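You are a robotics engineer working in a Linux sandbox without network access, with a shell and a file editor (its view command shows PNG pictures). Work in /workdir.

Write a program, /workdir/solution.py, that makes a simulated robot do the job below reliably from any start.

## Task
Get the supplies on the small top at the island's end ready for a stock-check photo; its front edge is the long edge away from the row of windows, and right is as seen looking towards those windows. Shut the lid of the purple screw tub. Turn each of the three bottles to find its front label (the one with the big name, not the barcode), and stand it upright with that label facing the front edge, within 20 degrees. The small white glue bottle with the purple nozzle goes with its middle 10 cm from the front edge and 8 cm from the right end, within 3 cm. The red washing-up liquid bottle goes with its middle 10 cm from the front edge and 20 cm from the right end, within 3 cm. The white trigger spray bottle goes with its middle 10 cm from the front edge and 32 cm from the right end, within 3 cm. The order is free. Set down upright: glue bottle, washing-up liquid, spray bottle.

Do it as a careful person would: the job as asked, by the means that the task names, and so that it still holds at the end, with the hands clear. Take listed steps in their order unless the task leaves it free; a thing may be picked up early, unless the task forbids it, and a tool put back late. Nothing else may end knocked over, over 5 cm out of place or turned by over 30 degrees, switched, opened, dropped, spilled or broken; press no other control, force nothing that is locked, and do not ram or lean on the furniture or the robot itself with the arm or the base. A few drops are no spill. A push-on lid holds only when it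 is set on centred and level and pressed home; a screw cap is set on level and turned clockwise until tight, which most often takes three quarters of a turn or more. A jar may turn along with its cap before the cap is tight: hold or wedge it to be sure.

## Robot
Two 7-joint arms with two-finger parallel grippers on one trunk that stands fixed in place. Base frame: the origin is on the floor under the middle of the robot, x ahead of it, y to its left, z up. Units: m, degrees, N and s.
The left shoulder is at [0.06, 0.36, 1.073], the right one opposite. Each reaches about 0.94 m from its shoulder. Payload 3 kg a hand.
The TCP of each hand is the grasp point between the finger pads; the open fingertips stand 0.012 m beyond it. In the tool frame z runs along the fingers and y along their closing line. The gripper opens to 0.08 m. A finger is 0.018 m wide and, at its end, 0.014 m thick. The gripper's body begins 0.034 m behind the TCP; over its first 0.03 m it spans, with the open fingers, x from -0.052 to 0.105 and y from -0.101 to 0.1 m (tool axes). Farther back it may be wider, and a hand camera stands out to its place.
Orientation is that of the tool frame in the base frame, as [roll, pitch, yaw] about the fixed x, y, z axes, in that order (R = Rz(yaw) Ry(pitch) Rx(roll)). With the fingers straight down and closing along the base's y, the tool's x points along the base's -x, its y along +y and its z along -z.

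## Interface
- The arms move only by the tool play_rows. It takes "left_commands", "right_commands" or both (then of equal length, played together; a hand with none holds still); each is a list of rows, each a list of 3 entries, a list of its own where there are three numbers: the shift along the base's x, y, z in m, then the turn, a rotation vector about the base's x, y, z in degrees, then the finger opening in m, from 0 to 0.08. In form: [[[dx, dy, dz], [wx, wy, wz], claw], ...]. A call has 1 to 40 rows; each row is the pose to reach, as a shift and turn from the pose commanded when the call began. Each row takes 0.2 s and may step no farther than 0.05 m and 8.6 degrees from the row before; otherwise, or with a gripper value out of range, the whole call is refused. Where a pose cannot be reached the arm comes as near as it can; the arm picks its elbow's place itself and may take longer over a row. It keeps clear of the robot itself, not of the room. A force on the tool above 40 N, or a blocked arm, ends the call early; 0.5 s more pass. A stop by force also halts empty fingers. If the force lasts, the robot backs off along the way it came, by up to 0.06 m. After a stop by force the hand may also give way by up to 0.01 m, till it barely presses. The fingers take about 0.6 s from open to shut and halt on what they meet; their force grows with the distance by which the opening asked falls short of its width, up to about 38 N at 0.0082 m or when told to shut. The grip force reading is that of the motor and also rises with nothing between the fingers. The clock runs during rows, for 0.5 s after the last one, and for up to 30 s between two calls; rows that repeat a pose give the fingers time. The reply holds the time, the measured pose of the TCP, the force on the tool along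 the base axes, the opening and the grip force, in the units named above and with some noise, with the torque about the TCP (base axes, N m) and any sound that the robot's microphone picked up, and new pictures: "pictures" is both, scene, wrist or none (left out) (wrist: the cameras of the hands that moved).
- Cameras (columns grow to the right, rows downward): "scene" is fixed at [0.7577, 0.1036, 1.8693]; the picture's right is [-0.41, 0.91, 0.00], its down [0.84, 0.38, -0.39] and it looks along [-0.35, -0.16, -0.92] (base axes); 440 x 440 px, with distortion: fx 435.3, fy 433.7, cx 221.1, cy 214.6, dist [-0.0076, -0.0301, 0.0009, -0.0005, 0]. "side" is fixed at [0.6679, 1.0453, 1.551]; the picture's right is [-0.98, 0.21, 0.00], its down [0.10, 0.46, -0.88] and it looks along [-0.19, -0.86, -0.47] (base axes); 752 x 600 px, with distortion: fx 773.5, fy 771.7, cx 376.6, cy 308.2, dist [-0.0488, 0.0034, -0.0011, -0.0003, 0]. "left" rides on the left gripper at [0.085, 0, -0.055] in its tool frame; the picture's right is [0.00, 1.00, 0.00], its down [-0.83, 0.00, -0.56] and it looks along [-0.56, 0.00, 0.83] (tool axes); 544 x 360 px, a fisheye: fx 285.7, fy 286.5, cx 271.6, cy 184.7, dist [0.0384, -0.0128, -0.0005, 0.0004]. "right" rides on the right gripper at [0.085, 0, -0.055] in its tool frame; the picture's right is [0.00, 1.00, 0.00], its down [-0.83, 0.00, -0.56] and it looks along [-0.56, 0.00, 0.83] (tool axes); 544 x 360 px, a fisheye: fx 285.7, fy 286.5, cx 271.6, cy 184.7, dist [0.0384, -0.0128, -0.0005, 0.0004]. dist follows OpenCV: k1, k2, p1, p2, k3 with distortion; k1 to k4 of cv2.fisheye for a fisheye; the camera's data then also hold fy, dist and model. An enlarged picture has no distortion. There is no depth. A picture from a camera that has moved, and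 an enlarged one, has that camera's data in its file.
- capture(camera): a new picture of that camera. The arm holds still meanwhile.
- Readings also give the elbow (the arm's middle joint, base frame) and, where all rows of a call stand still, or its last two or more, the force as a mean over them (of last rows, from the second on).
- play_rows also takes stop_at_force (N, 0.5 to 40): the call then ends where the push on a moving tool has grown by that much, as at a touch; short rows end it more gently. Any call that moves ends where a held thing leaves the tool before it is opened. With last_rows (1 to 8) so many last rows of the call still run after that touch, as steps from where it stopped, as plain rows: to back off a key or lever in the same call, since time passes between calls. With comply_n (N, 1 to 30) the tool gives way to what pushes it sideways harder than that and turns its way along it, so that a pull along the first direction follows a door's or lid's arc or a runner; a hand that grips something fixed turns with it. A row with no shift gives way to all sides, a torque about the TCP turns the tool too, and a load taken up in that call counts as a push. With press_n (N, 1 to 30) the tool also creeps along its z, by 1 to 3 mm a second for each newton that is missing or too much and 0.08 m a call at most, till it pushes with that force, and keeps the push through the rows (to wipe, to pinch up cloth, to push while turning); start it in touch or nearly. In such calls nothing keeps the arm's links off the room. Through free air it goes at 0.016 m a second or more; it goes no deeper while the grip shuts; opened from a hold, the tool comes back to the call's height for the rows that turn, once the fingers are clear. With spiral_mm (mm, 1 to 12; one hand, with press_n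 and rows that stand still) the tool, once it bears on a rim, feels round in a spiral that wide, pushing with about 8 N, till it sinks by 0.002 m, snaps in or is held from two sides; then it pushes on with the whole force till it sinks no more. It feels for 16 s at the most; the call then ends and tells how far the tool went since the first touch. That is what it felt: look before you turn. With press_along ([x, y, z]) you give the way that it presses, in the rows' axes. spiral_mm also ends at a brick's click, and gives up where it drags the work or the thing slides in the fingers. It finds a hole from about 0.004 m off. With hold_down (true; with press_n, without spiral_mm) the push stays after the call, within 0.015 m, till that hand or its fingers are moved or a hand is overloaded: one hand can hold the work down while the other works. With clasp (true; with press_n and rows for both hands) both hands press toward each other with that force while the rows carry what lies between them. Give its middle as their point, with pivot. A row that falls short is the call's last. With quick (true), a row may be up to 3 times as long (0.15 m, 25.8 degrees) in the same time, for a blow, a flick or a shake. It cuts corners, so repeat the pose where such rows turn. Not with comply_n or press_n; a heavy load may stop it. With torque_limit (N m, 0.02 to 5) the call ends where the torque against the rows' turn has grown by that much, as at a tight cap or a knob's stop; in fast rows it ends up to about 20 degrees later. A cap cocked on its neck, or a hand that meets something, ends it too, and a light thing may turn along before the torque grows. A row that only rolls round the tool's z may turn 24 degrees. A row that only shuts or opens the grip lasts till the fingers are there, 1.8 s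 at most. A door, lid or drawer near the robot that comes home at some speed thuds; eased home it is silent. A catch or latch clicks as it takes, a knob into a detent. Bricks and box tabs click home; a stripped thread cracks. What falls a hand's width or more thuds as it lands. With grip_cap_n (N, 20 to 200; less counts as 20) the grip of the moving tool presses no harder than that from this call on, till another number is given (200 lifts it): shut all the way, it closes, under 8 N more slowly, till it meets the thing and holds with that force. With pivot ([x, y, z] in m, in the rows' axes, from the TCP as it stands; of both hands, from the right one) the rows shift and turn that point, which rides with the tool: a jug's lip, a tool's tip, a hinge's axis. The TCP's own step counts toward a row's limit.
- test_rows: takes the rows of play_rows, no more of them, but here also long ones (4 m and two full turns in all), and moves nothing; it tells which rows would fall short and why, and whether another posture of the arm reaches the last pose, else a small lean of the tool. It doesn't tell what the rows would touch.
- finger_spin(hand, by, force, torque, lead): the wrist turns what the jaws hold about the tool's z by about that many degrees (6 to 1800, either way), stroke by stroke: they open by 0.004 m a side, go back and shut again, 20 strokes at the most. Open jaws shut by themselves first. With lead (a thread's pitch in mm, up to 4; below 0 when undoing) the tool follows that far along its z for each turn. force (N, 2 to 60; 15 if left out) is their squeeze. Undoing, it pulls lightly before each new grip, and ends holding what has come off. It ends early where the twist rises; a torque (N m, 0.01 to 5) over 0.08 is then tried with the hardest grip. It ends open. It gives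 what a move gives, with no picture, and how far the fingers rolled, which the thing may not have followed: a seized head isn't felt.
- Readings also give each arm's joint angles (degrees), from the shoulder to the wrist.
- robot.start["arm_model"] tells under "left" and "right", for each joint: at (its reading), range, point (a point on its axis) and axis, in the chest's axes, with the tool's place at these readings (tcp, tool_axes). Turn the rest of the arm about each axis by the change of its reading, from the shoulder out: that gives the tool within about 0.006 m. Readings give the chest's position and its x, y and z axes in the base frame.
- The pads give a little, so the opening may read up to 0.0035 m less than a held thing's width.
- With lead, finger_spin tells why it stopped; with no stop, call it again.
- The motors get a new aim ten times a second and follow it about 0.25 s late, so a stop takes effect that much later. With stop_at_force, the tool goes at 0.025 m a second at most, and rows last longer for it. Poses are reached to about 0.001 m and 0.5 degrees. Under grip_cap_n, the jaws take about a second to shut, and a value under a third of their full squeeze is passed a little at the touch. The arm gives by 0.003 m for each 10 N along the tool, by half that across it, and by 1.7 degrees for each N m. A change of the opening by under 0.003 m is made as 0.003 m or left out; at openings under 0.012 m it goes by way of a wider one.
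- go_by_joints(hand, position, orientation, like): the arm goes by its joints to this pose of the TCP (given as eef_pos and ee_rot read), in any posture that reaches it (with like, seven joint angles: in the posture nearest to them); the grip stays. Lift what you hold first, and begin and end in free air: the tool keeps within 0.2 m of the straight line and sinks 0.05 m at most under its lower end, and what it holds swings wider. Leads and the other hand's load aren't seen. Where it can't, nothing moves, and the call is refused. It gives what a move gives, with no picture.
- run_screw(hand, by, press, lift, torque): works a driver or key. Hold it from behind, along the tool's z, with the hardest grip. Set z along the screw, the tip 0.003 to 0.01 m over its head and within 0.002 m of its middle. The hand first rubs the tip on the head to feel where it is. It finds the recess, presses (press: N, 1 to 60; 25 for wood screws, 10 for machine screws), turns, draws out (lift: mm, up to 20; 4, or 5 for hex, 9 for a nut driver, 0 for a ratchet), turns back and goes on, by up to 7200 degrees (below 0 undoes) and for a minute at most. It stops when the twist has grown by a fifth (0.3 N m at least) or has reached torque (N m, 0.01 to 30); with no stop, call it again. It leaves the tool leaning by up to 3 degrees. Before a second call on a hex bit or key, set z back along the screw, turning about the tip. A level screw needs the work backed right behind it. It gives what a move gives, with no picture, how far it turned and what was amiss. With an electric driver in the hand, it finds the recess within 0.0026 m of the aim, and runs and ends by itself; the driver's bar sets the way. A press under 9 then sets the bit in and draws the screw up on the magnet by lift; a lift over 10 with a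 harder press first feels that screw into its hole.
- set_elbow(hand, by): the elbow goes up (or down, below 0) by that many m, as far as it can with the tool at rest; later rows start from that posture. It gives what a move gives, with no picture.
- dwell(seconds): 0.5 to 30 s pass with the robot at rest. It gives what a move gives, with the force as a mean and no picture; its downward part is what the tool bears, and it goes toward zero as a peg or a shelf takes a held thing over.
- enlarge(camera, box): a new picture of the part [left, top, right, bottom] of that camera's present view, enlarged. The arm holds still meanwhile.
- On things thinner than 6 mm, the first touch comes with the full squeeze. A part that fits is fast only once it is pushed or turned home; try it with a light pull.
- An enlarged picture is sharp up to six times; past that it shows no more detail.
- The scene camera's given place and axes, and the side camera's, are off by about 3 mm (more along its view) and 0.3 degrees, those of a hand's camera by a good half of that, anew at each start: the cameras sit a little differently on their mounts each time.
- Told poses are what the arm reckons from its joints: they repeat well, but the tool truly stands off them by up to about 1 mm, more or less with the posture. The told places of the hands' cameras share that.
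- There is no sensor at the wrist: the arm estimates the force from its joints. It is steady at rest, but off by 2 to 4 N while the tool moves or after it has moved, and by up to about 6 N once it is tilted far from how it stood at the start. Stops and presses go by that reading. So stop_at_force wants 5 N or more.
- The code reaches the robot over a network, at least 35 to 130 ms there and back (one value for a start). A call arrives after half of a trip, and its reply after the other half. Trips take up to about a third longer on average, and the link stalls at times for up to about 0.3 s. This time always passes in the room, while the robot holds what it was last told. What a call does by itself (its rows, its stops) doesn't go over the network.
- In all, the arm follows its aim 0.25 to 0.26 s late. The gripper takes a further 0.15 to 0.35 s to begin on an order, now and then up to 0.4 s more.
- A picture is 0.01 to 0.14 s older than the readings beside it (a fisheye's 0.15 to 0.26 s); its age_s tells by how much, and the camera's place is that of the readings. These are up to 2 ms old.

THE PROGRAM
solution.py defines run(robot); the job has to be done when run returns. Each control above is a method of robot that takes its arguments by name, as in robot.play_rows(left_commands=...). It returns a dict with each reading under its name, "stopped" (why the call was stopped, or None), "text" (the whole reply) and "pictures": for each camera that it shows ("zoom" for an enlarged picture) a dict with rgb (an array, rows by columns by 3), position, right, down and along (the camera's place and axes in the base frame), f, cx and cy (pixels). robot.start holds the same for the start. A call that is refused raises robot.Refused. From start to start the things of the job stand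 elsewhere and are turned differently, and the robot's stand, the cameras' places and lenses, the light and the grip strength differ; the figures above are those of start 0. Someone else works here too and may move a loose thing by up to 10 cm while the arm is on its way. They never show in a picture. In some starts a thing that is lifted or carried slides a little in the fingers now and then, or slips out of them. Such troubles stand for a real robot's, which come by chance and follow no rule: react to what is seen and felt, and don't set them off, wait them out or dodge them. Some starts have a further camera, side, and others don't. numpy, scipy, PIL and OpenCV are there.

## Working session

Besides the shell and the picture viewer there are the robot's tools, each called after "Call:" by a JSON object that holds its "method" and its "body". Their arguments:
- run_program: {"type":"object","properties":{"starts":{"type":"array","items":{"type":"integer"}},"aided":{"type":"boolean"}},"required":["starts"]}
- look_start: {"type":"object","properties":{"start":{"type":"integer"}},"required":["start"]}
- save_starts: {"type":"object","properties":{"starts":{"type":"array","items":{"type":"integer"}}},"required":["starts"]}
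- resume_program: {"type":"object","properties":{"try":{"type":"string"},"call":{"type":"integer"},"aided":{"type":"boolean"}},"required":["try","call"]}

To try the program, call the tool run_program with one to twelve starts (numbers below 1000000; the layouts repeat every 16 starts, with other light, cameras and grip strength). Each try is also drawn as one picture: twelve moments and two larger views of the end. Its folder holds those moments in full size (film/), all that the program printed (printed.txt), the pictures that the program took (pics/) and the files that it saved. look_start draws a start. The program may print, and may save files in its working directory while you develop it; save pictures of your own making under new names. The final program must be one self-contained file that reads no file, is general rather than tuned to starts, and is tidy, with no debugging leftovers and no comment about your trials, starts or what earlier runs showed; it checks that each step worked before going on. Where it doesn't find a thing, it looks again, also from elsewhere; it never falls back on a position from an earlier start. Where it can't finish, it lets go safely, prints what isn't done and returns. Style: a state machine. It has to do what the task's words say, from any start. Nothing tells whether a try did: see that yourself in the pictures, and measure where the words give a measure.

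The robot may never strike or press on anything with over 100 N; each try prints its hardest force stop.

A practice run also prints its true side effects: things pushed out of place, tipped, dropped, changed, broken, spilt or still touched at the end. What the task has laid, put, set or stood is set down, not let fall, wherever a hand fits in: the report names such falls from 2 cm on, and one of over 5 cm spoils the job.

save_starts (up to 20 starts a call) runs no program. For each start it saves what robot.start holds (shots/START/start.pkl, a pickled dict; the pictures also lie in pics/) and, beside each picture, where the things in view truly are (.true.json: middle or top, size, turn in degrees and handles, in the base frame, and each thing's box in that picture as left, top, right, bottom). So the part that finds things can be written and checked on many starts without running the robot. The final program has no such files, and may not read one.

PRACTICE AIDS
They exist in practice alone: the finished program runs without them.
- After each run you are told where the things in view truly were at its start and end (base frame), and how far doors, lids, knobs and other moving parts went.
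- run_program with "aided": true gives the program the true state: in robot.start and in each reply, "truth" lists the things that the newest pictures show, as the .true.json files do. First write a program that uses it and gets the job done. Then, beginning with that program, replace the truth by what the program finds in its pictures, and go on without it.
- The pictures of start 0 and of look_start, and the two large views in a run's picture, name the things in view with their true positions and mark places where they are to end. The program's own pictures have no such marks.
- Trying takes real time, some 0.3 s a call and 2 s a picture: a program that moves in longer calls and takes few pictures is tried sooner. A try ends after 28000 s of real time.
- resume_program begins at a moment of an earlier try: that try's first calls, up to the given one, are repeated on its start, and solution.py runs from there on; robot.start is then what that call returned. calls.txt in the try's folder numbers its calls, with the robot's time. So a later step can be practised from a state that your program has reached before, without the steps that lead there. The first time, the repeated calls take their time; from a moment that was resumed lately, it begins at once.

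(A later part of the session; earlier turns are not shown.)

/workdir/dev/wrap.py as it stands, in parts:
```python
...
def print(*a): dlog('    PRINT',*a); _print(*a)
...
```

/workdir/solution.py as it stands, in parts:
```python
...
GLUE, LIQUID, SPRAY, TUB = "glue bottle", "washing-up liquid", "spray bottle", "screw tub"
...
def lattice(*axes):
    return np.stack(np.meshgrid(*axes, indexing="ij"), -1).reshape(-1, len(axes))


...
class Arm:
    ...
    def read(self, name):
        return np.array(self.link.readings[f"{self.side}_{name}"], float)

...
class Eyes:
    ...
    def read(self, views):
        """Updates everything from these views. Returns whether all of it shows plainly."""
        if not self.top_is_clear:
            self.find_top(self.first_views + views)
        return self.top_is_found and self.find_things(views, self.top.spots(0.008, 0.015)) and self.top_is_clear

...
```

```bash
cd /workdir; ls; wc -l solution.py src/*; cat dev/build.sh
```

```text
__pycache__
dev
pics
runs
shots
solution.py
src
start0
view
  1337 solution.py
   122 src/p1_base.py
   134 src/p2_shapes.py
   194 src/p3_view.py
    76 src/p3b_top.py
    43 src/p3c_hold.py
   195 src/p4_arm.py
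    91 src/p4b_eyes.py
   209 src/p5_plan.py
   273 src/p6_job.py
  2674 total
# build.sh [dev]
cd /workdir; python - <<'PY'
P='p1_base p2_shapes p3_view p3b_top p3c_hold p4_arm p4b_eyes p5_plan p6_job'.split()
open('solution.py','w').write('\n\n\n'.join(open(f'src/{p}.py').read().strip('\n') for p in P)+'\n')
PY
[ "$1" = dev ] && cat dev/wrap.py >> solution.py
python -c "import ast;ast.parse(open('solution.py').read())"
```

```bash
cd /workdir; cat src/p6_job.py
```

```text
# ----------------------------------------------------------------------------- state machine

ORDER_BONUS = {TUB: 0.004, GLUE: 0.004, LIQUID: 0.0, SPRAY: -0.025}
WORTH_A_MOVE, WORTH_A_DETOUR = 0.45, 0.75
BESIDE_GOAL = lattice([-0.013, 0.0, 0.013], [-0.013, 0.0, 0.013])
MOST_STEPS, MOST_TRIES, MOST_REGRIPS, MOST_ALARMS, MOST_TROUBLES = 30, 6, 6, 5, 15
NOTABLE_SLIDE, NOTABLE_LEAN, TRACKED = 0.005, 0.012, 0.6
STRETCH = np.array([0.03, 0.03, 0.03, 50.0, 50.0])
FIRM_GRIP, PRESS_FORCES = 13, (12, 22, 30, 37)


class Job:
    """Each state is a method that does one thing, checks it and returns the next state:

    clear_view > survey > choose > approach > grip > carry > set_down > withdraw > rise > survey ...
                            |         |        ^-- regrip <-'             ^
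                          finish      '> swing_lid > press_lid -----------'

    Trouble in any state leads to recover."""

    def __init__(self, robot):
        self.link = Link(robot)
        self.arms = [Arm(self.link, side) for side in SIDES]
        self.eyes = Eyes(self.link, self.arms)
        self.planner = self.plan = self.hold = self.freed = None
        self.lid_clicked = False
        self.steps = self.regrips = self.alarms = self.troubles = 0
        self.tries, self.failures = Counter(), Counter()

    def run(self):
        state = self.clear_view
        while state:
            try:
                state = state()
            except Trouble as trouble:
                print(f"Trouble in {state.__name__}: {trouble}.")
                self.troubles += 1
                state = self.recover if self.troubles < MOST_TROUBLES + 3 else self.finish

    # What the states have in common.

    def park(self, arm):
        arm.go([parking_pose(arm, self.eyes.top, self.eyes.fixed_places)])

    def miss(self, name):
        """How far a thing's step is from done: more than 1 if the task would not accept it."""
        if name == TUB:
            return 0.0 if self.lid_clicked and self.eyes.shapes[TUB] is SHUT_TUB else np.inf
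        return self.eyes.top.miss(name, self.eyes.poses[name]) if name in self.eyes.poses else np.inf

    def wanted(self, miss):
        return [name for name in self.eyes.poses if self.miss(name) > miss and self.tries[name] < MOST_TRIES]

    def options(self):
        """Each (plan, the step that it makes room for), the most direct first. After a failure, a
        thing is tried in another way."""
        plans = []
        for name in self.wanted(WORTH_A_MOVE):
            ways = self.planner.plans(name)[:4]
            plans += ways[self.failures[name] % len(ways):] if ways else []
        for plan in sorted(plans, key=lambda plan: -plan.merit - ORDER_BONUS[plan.name] - (plan.name == self.freed)):
            yield plan, None
        for name in self.wanted(WORTH_A_DETOUR):
            if name != TUB:
                yield from ((plan, None) for plan in self.planner.to_goal(name, BESIDE_GOAL)[:4])
        yield from self.planner.detours(self.wanted(WORTH_A_DETOUR))

    def others_stay(self, views):
        """Whether all that the step is to keep clear of still stands where the plan has it."""
        for name in self.eyes.poses:
            if name != self.plan.name and self.alarms < MOST_ALARMS and self.eyes.shift_of(views, name) is None:
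                print(f"The {name} is not where it was.")
                self.alarms += 1
                return False
        return True

    def recheck(self):
        """Looks again from where the hand is and corrects its aim. Returns whether the plan still holds."""
        name, arm, poses = self.plan[1:]
        views = self.eyes.look_closely(arm)
        shift = self.eyes.shift_of(views, name)
        if shift is None:
            print(f"The {name} is not where it was.")
            self.failures[name] += 1
            return False
        self.eyes.poses[name] = self.eyes.poses[name] + shift
        poses[:len(poses) if name == TUB else 1, :4] += shift
        return self.others_stay(views)

    def stand_bottle(self):
        """Lowers the held bottle until the top bears it, brings it upright if it leans, and lets go."""
        name, arm, hold = self.plan.name, self.plan.arm, self.hold
        for _ in range(3):
            slide, lean, score = hold.change(*self.eyes.look(arm.side), arm.pose())
            tracked = score >= TRACKED
            height = hold.hand[2] + (np.clip(slide, 0, LIFT) if tracked else 0) - 0.002
            arm.follow([raised(arm.pose(), height - arm.pose()[2])], SETTLING_STEP, stop_at_force=12)
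            if not tracked or np.linalg.norm(lean) < 0.008:
                break
            arm.follow([arm.pose() + [*lean, 0, 0, 0]], CAREFUL_STEP)
        arm.set_claw(OPEN)
        self.hold = None
        self.eyes.poses[name] = hold.bottle(arm.pose())
        self.eyes.poses[name][2] = self.eyes.top.height

    # The states.

    def clear_view(self):
        """Takes both arms out of the cameras' way."""
        if not self.eyes.top_is_found:
            self.eyes.find_top(self.eyes.first_views)
        for arm in self.arms:
            pose = arm.pose()
            arm.follow([raised(pose, max(0.0, self.eyes.top.height + TRAVEL_HEIGHT + 0.02 - pose[2]))])
            self.park(arm)
        return self.survey

    def survey(self):
        """Looks at the top from one side after the other until everything on it shows plainly."""
        views = []
        for arm, pose in viewpoints(self.arms, self.eyes.top):
            if not arm.follow([pose])["stopped"]:
                views += self.eyes.look(arm.side)
            self.park(arm)
            if self.eyes.read(views + self.eyes.look(*self.eyes.cameras)):
                return self.choose
        # No side is left to look from: what all the views show together has to do.
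        self.eyes.read(views + self.eyes.look(*self.eyes.cameras))
        self.eyes.top_is_clear = self.eyes.top_is_found
        return self.choose

    def choose(self):
        """Picks the next step, and a way to do it that the arm says it can follow."""
        self.steps, self.regrips = self.steps + 1, 0
        if self.steps > MOST_STEPS or self.troubles >= MOST_TROUBLES or not self.eyes.top_is_found:
            return self.finish
        self.planner = Planner(self.arms, self.eyes.top, self.eyes.shapes, self.eyes.poses)
        for plan, freed in itertools.islice(self.options(), 40):
            way_in, way_out = self.planner.way_out(plan.poses[0])[::-1], self.planner.way_out(plan.poses[-1])
            if plan.arm.can_follow([*way_in, *raised(plan.poses, LIFT), *way_out]):
                self.plan, self.freed = plan, freed
                return self.approach
        return self.finish

    def approach(self):
        """Brings the hand over the thing and then close to it, looking again at each halt."""
        name, arm, poses = self.plan[1:]
        arm.claw = SHUT if name == TUB else OPEN
        _, hover, overhead = self.planner.way_out(poses[0])
        for halt in (overhead, hover) if overhead[2] - hover[2] > 0.02 else (overhead,):
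            arm.go([halt])
            if not self.recheck():
                return self.rise
        arm.go([backed_off(poses[0], 0.05)])
        return self.swing_lid if name == TUB else self.grip

    def grip(self):
        """Takes the bottle by its cap or head."""
        name, arm, poses = self.plan[1:]
        arm.go([poses[0]], CAREFUL_STEP, stop_at_force=9)
        if not self.recheck():
            return self.withdraw
        arm.go([poses[0]], CAREFUL_STEP, stop_at_force=9)
        if not self.regrips:
            self.tries[name] += 1
        gap = arm.set_claw(SHAPES[name].grip.claw)
        if arm.is_empty() or abs(gap - SHAPES[name].grip.width) > 0.007:
            raise Trouble(f"the fingers shut to {gap:.3f} m on the {name}")
        if arm.read("finger_force") < FIRM_GRIP:
            arm.set_claw(max(SHUT, arm.claw - 0.003))
        self.hold = Hold(*self.eyes.look(arm.side), SHAPES[name], self.eyes.poses[name], arm.pose())
        return self.carry

    def carry(self):
        """Carries the bottle low over the top, and checks after each short stretch that it still
        sits fast in the fingers and that the way is as it was."""
        name, arm, poses = self.plan[1:]
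        stretches = subdivide(poses, STRETCH)
        for k, pose in enumerate(stretches):
            reply = arm.follow([raised(pose, LIFT)], CARRY_STEP if k else CAREFUL_STEP)
            if arm.is_empty():
                raise Trouble(f"the {name} slipped out of the fingers")
            self.eyes.poses[name] = self.hold.bottle(arm.pose())
            views = self.eyes.look_closely(arm)
            slide, lean, score = self.hold.change(views[0], arm.pose())
            if reply["stopped"] or slide > NOTABLE_SLIDE or np.linalg.norm(lean) > NOTABLE_LEAN or score < TRACKED:
                print(f"The {name} does not sit in the fingers as it did.")
                self.plan = self.plan._replace(poses=stretches[k:])
                return self.regrip
            if not self.others_stay(views):
                break
        return self.set_down

    def regrip(self):
        """Stands the bottle where it is, so as to take it afresh for the rest of the way."""
        name, arm, poses = self.plan[1:]
        self.stand_bottle()
        self.regrips += 1
        here = np.array([*self.eyes.poses[name][:2], poses[0, 2], arm.pose()[3], poses[0, 4]])
        self.plan = self.plan._replace(poses=np.array([here, *poses]))
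        if self.regrips > MOST_REGRIPS:
            raise Trouble(f"the {name} keeps slipping")
        return self.grip if self.recheck() else self.withdraw

    def set_down(self):
        self.stand_bottle()
        return self.withdraw

    def swing_lid(self):
        """Swings the lid over with the shut fingers."""
        arm, poses = self.plan[2:]
        arm.go([poses[0]], CAREFUL_STEP, stop_at_force=9)
        if not self.recheck():
            return self.withdraw
        self.tries[TUB] += 1
        self.eyes.tub_facing = self.eyes.poses[TUB][3]
        self.link.sounds.clear()
        arm.go(raised(poses[1:], 0.004), CAREFUL_STEP)
        return self.press_lid

    def press_lid(self):
        """Presses on the lid's free end, harder each time, until it clicks."""
        arm, poses = self.plan[2:]
        for force in PRESS_FORCES:
            arm.follow([raised(poses[-1], -0.011)], PRESSING_STEP, stop_at_force=force)
            if any("click" in sound for sound in self.link.sounds):
                self.lid_clicked = True
                return self.withdraw
            arm.go([raised(poses[-1], 0.006)], CAREFUL_STEP)
        raise Trouble("the lid did not click")

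    def withdraw(self):
        """Backs the hand off along its fingers."""
        arm = self.plan.arm
        arm.follow([backed_off(arm.pose(), HOVER)], CARRY_STEP)
        return self.rise

    def rise(self):
        """Takes the hand up and away from the top."""
        arm = self.plan.arm
        arm.go([self.planner.overhead(arm.pose())])
        self.plan = None
        self.park(arm)
        return self.survey

    def recover(self):
        """Lets go of whatever is held, so that the job can go on from a fresh survey."""
        if self.plan is None:
            return self.clear_view
        self.failures[self.plan.name] += 1
        # Empty fingers stay as they are: opening them could push a bottle that stands beside them.
        if self.plan.name != TUB and not self.plan.arm.is_empty():
            if self.hold:
                self.stand_bottle()
            else:
                self.plan.arm.set_claw(OPEN)
        self.hold = None
        return self.withdraw

    def finish(self):
        """Says what is not done. A bottle that is still held hangs just over the top and is let go."""
        if self.hold:
            self.hold = None
            self.plan.arm.set_claw(OPEN)
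        undone = ["shutting the tub's lid" if name == TUB else f"placing the {name}"
                  for name in (TUB, *BOTTLES) if not self.eyes.top_is_found or self.miss(name) > 1]
        print(f"Not done: {', '.join(undone)}." if undone else "The lid is shut and all three bottles are in place.")


def run(robot):
    Job(robot).run()
```

```bash
cd /workdir; python - <<'PY'
p='src/p6_job.py'
s=open(p).read()
old=s[s.index("ORDER_BONUS = "):s.index("\n\nclass Job")]
new='''ORDER_BONUS = {TUB: 0.004, GLUE: 0.004, LIQUID: 0.0, SPRAY: -0.025}     # low things first, where the merits are close
WORTH_A_MOVE, WORTH_A_DETOUR = 0.45, 0.75                               # misses, as parts of the task's tolerance
BESIDE_GOAL = lattice([-0.013, 0.0, 0.013], [-0.013, 0.0, 0.013])       # places that will do if the goal is crowded
MOST_STEPS, MOST_TRIES, MOST_REGRIPS, MOST_ALARMS, MOST_TROUBLES = 30, 6, 6, 5, 15
NOTABLE_SLIDE, NOTABLE_LEAN = 0.005, 0.012                              # m that a held bottle may move in the fingers
TRACKED = 0.6                                                           # the least score of a held bottle's outline
STRETCH = np.array([0.03, 0.03, 0.03, 50.0, 50.0])                      # the longest carry between two looks
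FIRM_GRIP, PRESS_FORCES = 13, (12, 22, 30, 37)                          # N
'''
s=s.replace(old,new)
open(p,'w').write(s)
PY
sh dev/build.sh; awk 'length>120' solution.py | wc -l; sed -n 1,125p solution.py
```

```text
0
"""Stand three bottles in a row with their front labels forward, and shut the screw tub.

The program is a state machine (see Job). It surveys the top with all its cameras by fitting
shape and colour models to the pictures, plans one step that keeps the hand clear of everything
else, looks again from close by, does the step, and surveys again to see whether it worked.
Lengths are in metres, angles in degrees and forces in newtons.
"""
import itertools
from collections import Counter, namedtuple

import cv2
import numpy as np
from scipy import ndimage
from scipy.spatial.transform import Rotation

GLUE, LIQUID, SPRAY, TUB = "glue bottle", "washing-up liquid", "spray bottle", "screw tub"
BOTTLES = (GLUE, LIQUID, SPRAY)
FROM_FRONT_EDGE = 0.10
FROM_RIGHT_END = {GLUE: 0.08, LIQUID: 0.20, SPRAY: 0.32}
PLACE_TOLERANCE, FACING_TOLERANCE = 0.03, 20.0

TOP_SIZE, WORKTOP_HEIGHT = np.array([0.56, 0.28]), 0.87
LID_HINGE = np.array([-0.046, 0.0, 0.071])

UP = np.array([0.0, 0.0, 1.0])
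SIDES = ("left", "right")


# ---------------------------------------------------------------------------------- geometry

def wrap(angle):
    return (angle + 180.0) % 360.0 - 180.0


def unit(vectors):
    return vectors / (np.linalg.norm(vectors, axis=-1, keepdims=True) + 1e-12)


def bearing(vectors):
    return np.degrees(np.arctan2(vectors[..., 1], vectors[..., 0]))


def level(angle):
    """Horizontal unit vectors with the given bearings."""
    angle = np.radians(angle)
    return np.stack([np.cos(angle), np.sin(angle), np.zeros_like(angle)], -1)


def about_z(angle):
    x = level(angle)
    return np.stack([x, level(np.add(angle, 90.0)), np.broadcast_to(UP, x.shape)], -1)


def lattice(*axes):
    return np.stack(np.meshgrid(*axes, indexing="ij"), -1).reshape(-1, len(axes))


def spread(low, high, step):
    return np.linspace(low, high, int(np.ceil(abs(high - low) / step)) + 1)


def in_batches(rows, most):
    return np.array_split(rows, int(np.ceil(len(rows) / most)))


def ramp(values, low, high):
    return np.clip((values - low) / (high - low), 0.0, 1.0)


def climb(score, start, steps, halvings=3):
    """The nearest maximum of a function that scores many candidates at once, and its score."""
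    moves = np.array([m for m in itertools.product((0, -1, 1), repeat=len(start)) if np.count_nonzero(m) <= 2])
    best, steps = np.array(start, float), np.array(steps, float)
    for _ in range(halvings + 1):
        for _ in range(8):
            scores = score(best + moves * steps)
            choice = np.argmax(scores)
            best = best + moves[choice] * steps
            if choice == 0:
                break
        steps = steps / 2
    return best, scores[choice]


def subdivide(waypoints, steps):
    """The polyline through the waypoints, with no step longer than `steps` in any coordinate."""
    points = [np.asarray(waypoints[0], float)]
    for a, b in zip(waypoints[:-1], waypoints[1:]):
        count = int(np.ceil(np.max(np.abs(np.subtract(b, a)) / steps)))
        points.extend(np.linspace(a, b, count + 1)[1:])
    return np.array(points)


class Top:
    """The top's frame: origin in its middle, x towards the right end, y towards the windows."""

    def __init__(self, middle, yaw):
        self.middle, self.yaw, self.axes = np.array(middle, float), float(yaw), about_z(yaw)
        self.height = self.middle[2]

    def to_base(self, xy):
        return self.middle + np.asarray(xy) @ self.axes[:, :2].T

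    def to_top(self, points):
        return (points - self.middle) @ self.axes[:, :2]

    def inset(self, points):
        """How far points lie inside the top's outline."""
        return np.min(TOP_SIZE / 2 - np.abs(self.to_top(points)), axis=-1)

    def spots(self, step, inset):
        return self.to_base(lattice(*(spread(inset - s / 2, s / 2 - inset, step) for s in TOP_SIZE)))

    def goal(self, name):
        place = self.to_base([TOP_SIZE[0] / 2 - FROM_RIGHT_END[name], FROM_FRONT_EDGE - TOP_SIZE[1] / 2])
        return np.array([*place, self.yaw])

    def miss(self, name, pose):
        """How far a bottle is off its goal, as a share of what the task allows."""
        off = pose - self.goal(name)
        return max(np.linalg.norm(off[:2]) / PLACE_TOLERANCE, abs(wrap(off[3])) / FACING_TOLERANCE)


# ------------------------------------------------------------------------------------ shapes
# A thing's pose is [x, y, z, yaw] of the middle of its foot. Its own x runs along its width, and
```

Call:
{"method": "run_program", "body": {"starts": [100,101,102,103,104,105,106,107], "aided": false}}

```text
start 100: the program ran to its end; ended at 242 s after 219 calls; force stops 0; side effects: none; picture: runs/015_start100/film.png
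truly, at the start (base frame, m): screw tub lid middle [0.719, 0.168, 0.987], turned to 105.0 degrees (shut 0.0, open 115.0); glue bottle middle [0.435, -0.292, 0.957], turned 50.0 degrees; island return top top [0.554, -0.068, 0.87], turned -135.0 degrees; washing-up liquid middle [0.578, -0.163, 0.982], turned -104.0 degrees; spray bottle middle [0.7, -0.023, 1.005], turned -15.0 degrees; spray bottle trigger middle [0.665, -0.014, 1.095], turned to -0.0 degrees (shut 0.0, open 20.0); screw tub middle [0.677, 0.126, 0.905], turned -135.0 degrees
truly, at the end (base frame, m): screw tub lid middle [0.677, 0.125, 0.942], turned to -0.0 degrees (shut 0.0, open 115.0); glue bottle middle [0.384, -0.189, 0.958], turned -135.0 degrees; island return top top [0.554, -0.068, 0.87], turned -135.0 degrees; washing-up liquid middle [0.472, -0.103, 0.983], turned -139.0 degrees; spray bottle middle [0.552, -0.018, 1.005], turned -135.0 degrees
truly, parts that move: screw tub lid turns from 0 (shut) to 115 (open) degrees: 105 at the start, -0 to 105 on the way, -0 at the end; spray bottle trigger turns from 0 (shut) to 20 (open) degrees: -0 at the start, -0 to -0 on the way, -0 at the end
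The lid is shut and all three bottles are in place.

start 101: the program ran to its end; ended at 301 s after 274 calls; force stops 1, the hardest at 40 N; side effects: none; picture: runs/015_start101/film.png
truly, at the start (base frame, m): screw tub lid middle [0.595, 0.167, 0.987], turned to 105.0 degrees (shut 0.0, open 115.0); glue bottle middle [0.377, -0.261, 0.957], turned 61.0 degrees; island return top top [0.484, -0.068, 0.87], turned -135.0 degrees; washing-up liquid middle [0.483, -0.158, 0.982], turned -125.0 degrees; spray bottle middle [0.596, -0.026, 1.005], turned -15.0 degrees; spray bottle trigger middle [0.56, -0.017, 1.095], turned to -0.0 degrees (shut 0.0, open 20.0); screw tub middle [0.554, 0.125, 0.905], turned -135.0 degrees
truly, at the end (base frame, m): screw tub lid middle [0.554, 0.124, 0.942], turned to -0.0 degrees (shut 0.0, open 115.0); glue bottle middle [0.315, -0.185, 0.957], turned -143.0 degrees; island return top top [0.484, -0.068, 0.87], turned -135.0 degrees; washing-up liquid middle [0.398, -0.096, 0.983], turned -138.0 degrees; spray bottle middle [0.487, -0.011, 1.005], turned -135.0 degrees
truly, parts that move: screw tub lid turns from 0 (shut) to 115 (open) degrees: 105 at the start, -0 to 105 on the way, -0 at the end; spray bottle trigger turns from 0 (shut) to 20 (open) degrees: -0 at the start, -0 to -0 on the way, -0 at the end
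The washing-up liquid does not sit in the fingers as it did.
The lid is shut and all three bottles are in place.

start 102: the program ran to its end; ended at 318 s after 305 calls; force stops 0; side effects: none; picture: runs/015_start102/film.png
truly, at the start (base frame, m): screw tub lid middle [0.765, 0.143, 0.987], turned to 105.0 degrees (shut 0.0, open 115.0); glue bottle middle [0.586, -0.23, 0.957], turned -48.0 degrees; island return top top [0.59, -0.103, 0.87], turned -135.0 degrees; washing-up liquid middle [0.67, -0.155, 0.982], turned -27.0 degrees; spray bottle middle [0.76, -0.063, 1.005], turned -15.0 degrees; spray bottle trigger middle [0.724, -0.053, 1.095], turned to -0.0 degrees (shut 0.0, open 20.0); screw tub middle [0.723, 0.101, 0.905], turned -135.0 degrees
truly, at the end (base frame, m): screw tub lid middle [0.723, 0.101, 0.942], turned to -0.0 degrees (shut 0.0, open 115.0); glue bottle middle [0.424, -0.218, 0.958], turned -141.0 degrees; island return top top [0.59, -0.103, 0.87], turned -135.0 degrees; washing-up liquid middle [0.51, -0.133, 0.982], turned -141.0 degrees; spray bottle middle [0.593, -0.048, 1.005], turned -135.0 degrees
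truly, parts that move: screw tub lid turns from 0 (shut) to 115 (open) degrees: 105 at the start, 0 to 105 on the way, -0 at the end; spray bottle trigger turns from 0 (shut) to 20 (open) degrees: -0 at the start, -0 to -0 on the way, -0 at the end
The lid is shut and all three bottles are in place.

start 103: the program ran to its end; ended at 256 s after 244 calls; force stops 0; side effects: none; picture: runs/015_start103/film.png
truly, at the start (base frame, m): screw tub lid middle [0.703, 0.201, 0.987], turned to 105.0 degrees (shut 0.0, open 115.0); glue bottle middle [0.443, -0.238, 0.957], turned 53.0 degrees; island return top top [0.59, -0.032, 0.87], turned -135.0 degrees; washing-up liquid middle [0.557, -0.142, 0.982], turned 60.0 degrees; spray bottle middle [0.704, -0.004, 1.005], turned -15.0 degrees; spray bottle trigger middle [0.669, 0.005, 1.095], turned to -0.0 degrees (shut 0.0, open 20.0); screw tub middle [0.661, 0.159, 0.905], turned -135.0 degrees
truly, at the end (base frame, m): screw tub lid middle [0.661, 0.159, 0.942], turned to -0.0 degrees (shut 0.0, open 115.0); glue bottle middle [0.41, -0.153, 0.958], turned -137.0 degrees; island return top top [0.59, -0.032, 0.87], turned -135.0 degrees; washing-up liquid middle [0.495, -0.068, 0.982], turned -141.0 degrees; spray bottle middle [0.583, 0.019, 1.005], turned -135.0 degrees
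truly, parts that move: screw tub lid turns from 0 (shut) to 115 (open) degrees: 105 at the start, -0 to 105 on the way, -0 at the end; spray bottle trigger turns from 0 (shut) to 20 (open) degrees: -0 at the start, -0 to -0 on the way, -0 at the end
The lid is shut and all three bottles are in place.

start 104: the program ran to its end; ended at 269 s after 245 calls; force stops 0; side effects: none; picture: runs/015_start104/film.png
truly, at the start (base frame, m): screw tub lid middle [0.664, 0.183, 0.987], turned to 105.0 degrees (shut 0.0, open 115.0); glue bottle middle [0.458, -0.198, 0.957], turned -144.0 degrees; island return top top [0.484, -0.068, 0.87], turned -135.0 degrees; washing-up liquid middle [0.56, -0.068, 0.982], turned 157.0 degrees; spray bottle middle [0.683, 0.026, 1.005], turned -15.0 degrees; spray bottle trigger middle [0.647, 0.035, 1.095], turned to -0.0 degrees (shut 0.0, open 20.0); screw tub middle [0.622, 0.142, 0.905], turned -135.0 degrees
truly, at the end (base frame, m): screw tub lid middle [0.622, 0.141, 0.942], turned to -0.0 degrees (shut 0.0, open 115.0); glue bottle middle [0.314, -0.189, 0.957], turned -140.0 degrees; island return top top [0.484, -0.068, 0.87], turned -135.0 degrees; washing-up liquid middle [0.4, -0.1, 0.983], turned -136.0 degrees; spray bottle middle [0.487, -0.013, 1.005], turned -134.0 degrees
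truly, parts that move: screw tub lid turns from 0 (shut) to 115 (open) degrees: 105 at the start, -0 to 105 on the way, -0 at the end; spray bottle trigger turns from 0 (shut) to 20 (open) degrees: -0 at the start, -0 to -0 on the way, -0 at the end
The lid is shut and all three bottles are in place.

start 105: the program ran to its end; ended at 245 s after 214 calls; force stops 0; side effects: none; picture: runs/015_start105/film.png
truly, at the start (base frame, m): screw tub lid middle [0.39, 0.598, 0.987], turned to 105.0 degrees (shut 0.0, open 115.0); glue bottle middle [0.509, 0.06, 0.957], turned 159.0 degrees; island return top top [0.44, 0.294, 0.87], turned -90.0 degrees; washing-up liquid middle [0.517, 0.263, 0.982], turned -94.0 degrees; spray bottle middle [0.508, 0.428, 1.005], turned 30.0 degrees; spray bottle trigger middle [0.476, 0.409, 1.095], turned to -0.0 degrees (shut 0.0, open 20.0); screw tub middle [0.39, 0.539, 0.905], turned -90.0 degrees
truly, at the end (base frame, m): screw tub lid middle [0.39, 0.538, 0.942], turned to -0.0 degrees (shut 0.0, open 115.0); glue bottle middle [0.4, 0.095, 0.958], turned -89.0 degrees; island return top top [0.44, 0.294, 0.87], turned -90.0 degrees; washing-up liquid middle [0.399, 0.219, 0.983], turned -91.0 degrees; spray bottle middle [0.399, 0.335, 1.005], turned -89.0 degrees; spray bottle trigger middle [0.399, 0.372, 1.095], turned to -0.0 degrees (shut 0.0, open 20.0); screw tub middle [0.39, 0.538, 0.905], turned -90.0 degrees
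truly, parts that move: screw tub lid turns from 0 (shut) to 115 (open) degrees: 105 at the start, -0 to 105 on the way, -0 at the end; spray bottle trigger turns from 0 (shut) to 20 (open) degrees: -0 at the start, -0 to -0 on the way, -0 at the end
The lid is shut and all three bottles are in place.

start 106: the program ran to its end; ended at 241 s after 224 calls; force stops 0; side effects: none; picture: runs/015_start106/film.png
truly, at the start (base frame, m): screw tub lid middle [0.731, 0.18, 0.987], turned to 105.0 degrees (shut 0.0, open 115.0); glue bottle middle [0.438, -0.281, 0.957], turned -157.0 degrees; island return top top [0.554, -0.068, 0.87], turned -135.0 degrees; washing-up liquid middle [0.576, -0.153, 0.982], turned 108.0 degrees; spray bottle middle [0.712, -0.028, 1.005], turned -15.0 degrees; spray bottle trigger middle [0.677, -0.019, 1.095], turned to -0.0 degrees (shut 0.0, open 20.0); screw tub middle [0.689, 0.138, 0.905], turned -135.0 degrees
truly, at the end (base frame, m): screw tub lid middle [0.689, 0.138, 0.942], turned to -0.0 degrees (shut 0.0, open 115.0); glue bottle middle [0.385, -0.184, 0.958], turned -143.0 degrees; island return top top [0.554, -0.068, 0.87], turned -135.0 degrees; washing-up liquid middle [0.468, -0.101, 0.983], turned -136.0 degrees; spray bottle middle [0.557, -0.014, 1.005], turned -135.0 degrees
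truly, parts that move: screw tub lid turns from 0 (shut) to 115 (open) degrees: 105 at the start, -0 to 105 on the way, -0 at the end; spray bottle trigger turns from 0 (shut) to 20 (open) degrees: -0 at the start, -0 to -0 on the way, -0 at the end
The lid is shut and all three bottles are in place.

start 107: the program ran to its end; ended at 231 s after 204 calls; force stops 0; side effects: none; picture: runs/015_start107/film.png
truly, at the start (base frame, m): screw tub lid middle [0.594, 0.168, 0.987], turned to 105.0 degrees (shut 0.0, open 115.0); glue bottle middle [0.344, -0.267, 0.957], turned -137.0 degrees; island return top top [0.484, -0.068, 0.87], turned -135.0 degrees; washing-up liquid middle [0.437, -0.153, 0.982], turned -63.0 degrees; spray bottle middle [0.603, -0.02, 1.005], turned -15.0 degrees; spray bottle trigger middle [0.567, -0.011, 1.095], turned to -0.0 degrees (shut 0.0, open 20.0); screw tub middle [0.552, 0.127, 0.905], turned -135.0 degrees
truly, at the end (base frame, m): screw tub lid middle [0.552, 0.126, 0.942], turned to -0.0 degrees (shut 0.0, open 115.0); glue bottle middle [0.326, -0.176, 0.957], turned -137.0 degrees; island return top top [0.484, -0.068, 0.87], turned -135.0 degrees; washing-up liquid middle [0.404, -0.091, 0.983], turned -138.0 degrees; spray bottle middle [0.494, -0.005, 1.005], turned -134.0 degrees
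truly, parts that move: screw tub lid turns from 0 (shut) to 115 (open) degrees: 105 at the start, -0 to 105 on the way, -0 at the end; spray bottle trigger turns from 0 (shut) to 20 (open) degrees: -0 at the start, -0 to -0 on the way, -0 at the end
The lid is shut and all three bottles are in place.
```

```bash
cd /workdir; ls runs/015_start100 runs/015_start100/film; cat runs/015_start100/printed.txt; tail -5 runs/015_start100/calls.txt
```

```text
runs/015_start100:
calls.txt
film
film.png
pics
printed.txt
solution.py

runs/015_start100/film:
00_0s.png
01_33s.png
02_47s.png
03_68s.png
04_88s.png
05_115s.png
06_139s.png
07_161s.png
08_184s.png
09_212s.png
10_221s.png
11_242s.png
The lid is shut and all three bottles are in place.
215 241.7 s play_rows
216 241.8 s capture
217 242.0 s capture
218 242.1 s capture
219 242.2 s capture
```

View /workdir/runs/015_start103/film.png

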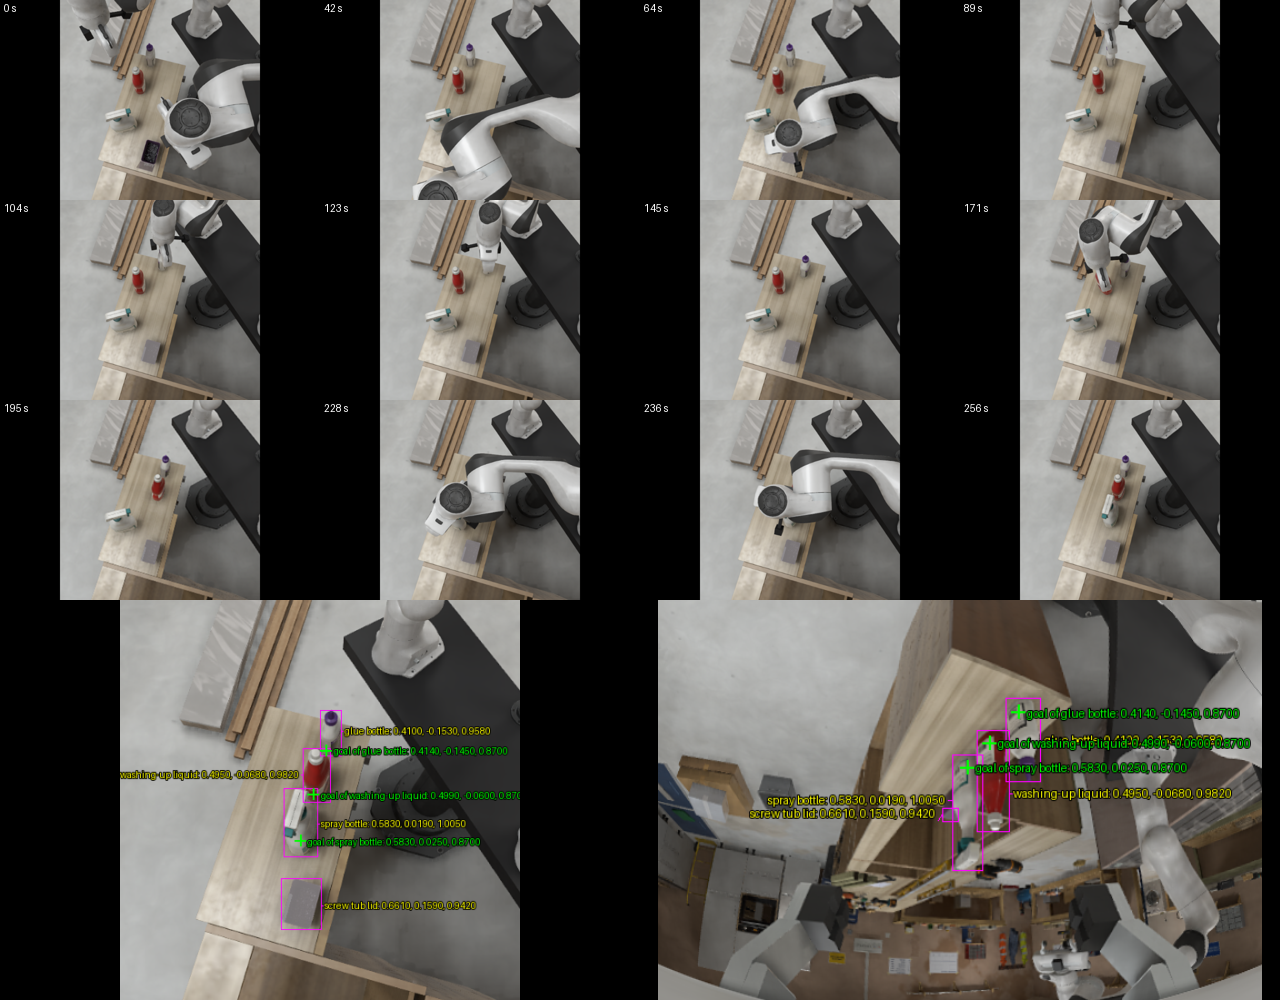

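```bash
cd /workdir; cat > dev/ends.txt <<'E'
# start top(x y yaw) glue(x y yaw) liquid(x y yaw) spray(x y yaw)
100 .554 -.068 -135 .384 -.189 -135 .472 -.103 -139 .552 -.018 -135
101 .484 -.068 -135 .315 -.185 -143 .398 -.096 -138 .487 -.011 -135
102 .59 -.103 -135 .424 -.218 -141 .51 -.133 -141 .593 -.048 -135
103 .59 -.032 -135 .41 -.153 -137 .495 -.068 -141 .583 .019 -135
104 .484 -.068 -135 .314 -.189 -140 .4 -.1 -136 .487 -.013 -134
105 .44 .294 -90 .4 .095 -89 .399 .219 -91 .399 .335 -89
106 .554 -.068 -135 .385 -.184 -143 .468 -.101 -136 .557 -.014 -135
107 .484 -.068 -135 .326 -.176 -137 .404 -.091 -138 .494 -.005 -134
E
cat > dev/ends.py <<'E'
import numpy as np, sys
for r in np.loadtxt('/workdir/dev/ends.txt'):
    if len(sys.argv) > 1 and r[0] < int(sys.argv[1]): continue
    a = np.radians(r[3]); R = np.array([[np.cos(a), np.sin(a)], [-np.sin(a), np.cos(a)]])
    out = []
    for k in range(3):
        p = R @ (r[4+3*k:6+3*k] - r[1:3])
        w = np.linalg.norm(p - [.197-.12*k, -.037]); m = np.linalg.norm(p - [.204-.12*k, -.0445])
        out.append(f"{w*1e3:4.0f}/{m*1e3:3.0f} mm {(r[6+3*k]-r[3]+180)%360-180:4.0f} deg")
    print(int(r[0]), ' | '.join(out))
E
python dev/ends.py
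```

```text
100    9/ 10 mm    0 deg |    7/ 11 mm   -4 deg |    9/  8 mm    0 deg
101    5/  8 mm   -8 deg |    5/  5 mm   -3 deg |    1/  9 mm    0 deg
102    2/ 10 mm   -6 deg |    2/ 11 mm   -6 deg |    2/  9 mm    0 deg
103   17/  9 mm   -2 deg |   16/  9 mm   -6 deg |   13/  6 mm    0 deg
104    9/ 10 mm   -5 deg |    5/  8 mm   -1 deg |    2/  9 mm    1 deg
105    4/  7 mm    1 deg |    4/ 10 mm   -1 deg |    4/  6 mm    1 deg
106    5/  7 mm   -8 deg |    7/  7 mm   -1 deg |    3/  9 mm    0 deg
107    9/ 18 mm   -2 deg |    5/ 12 mm   -3 deg |    9/ 17 mm    1 deg
```

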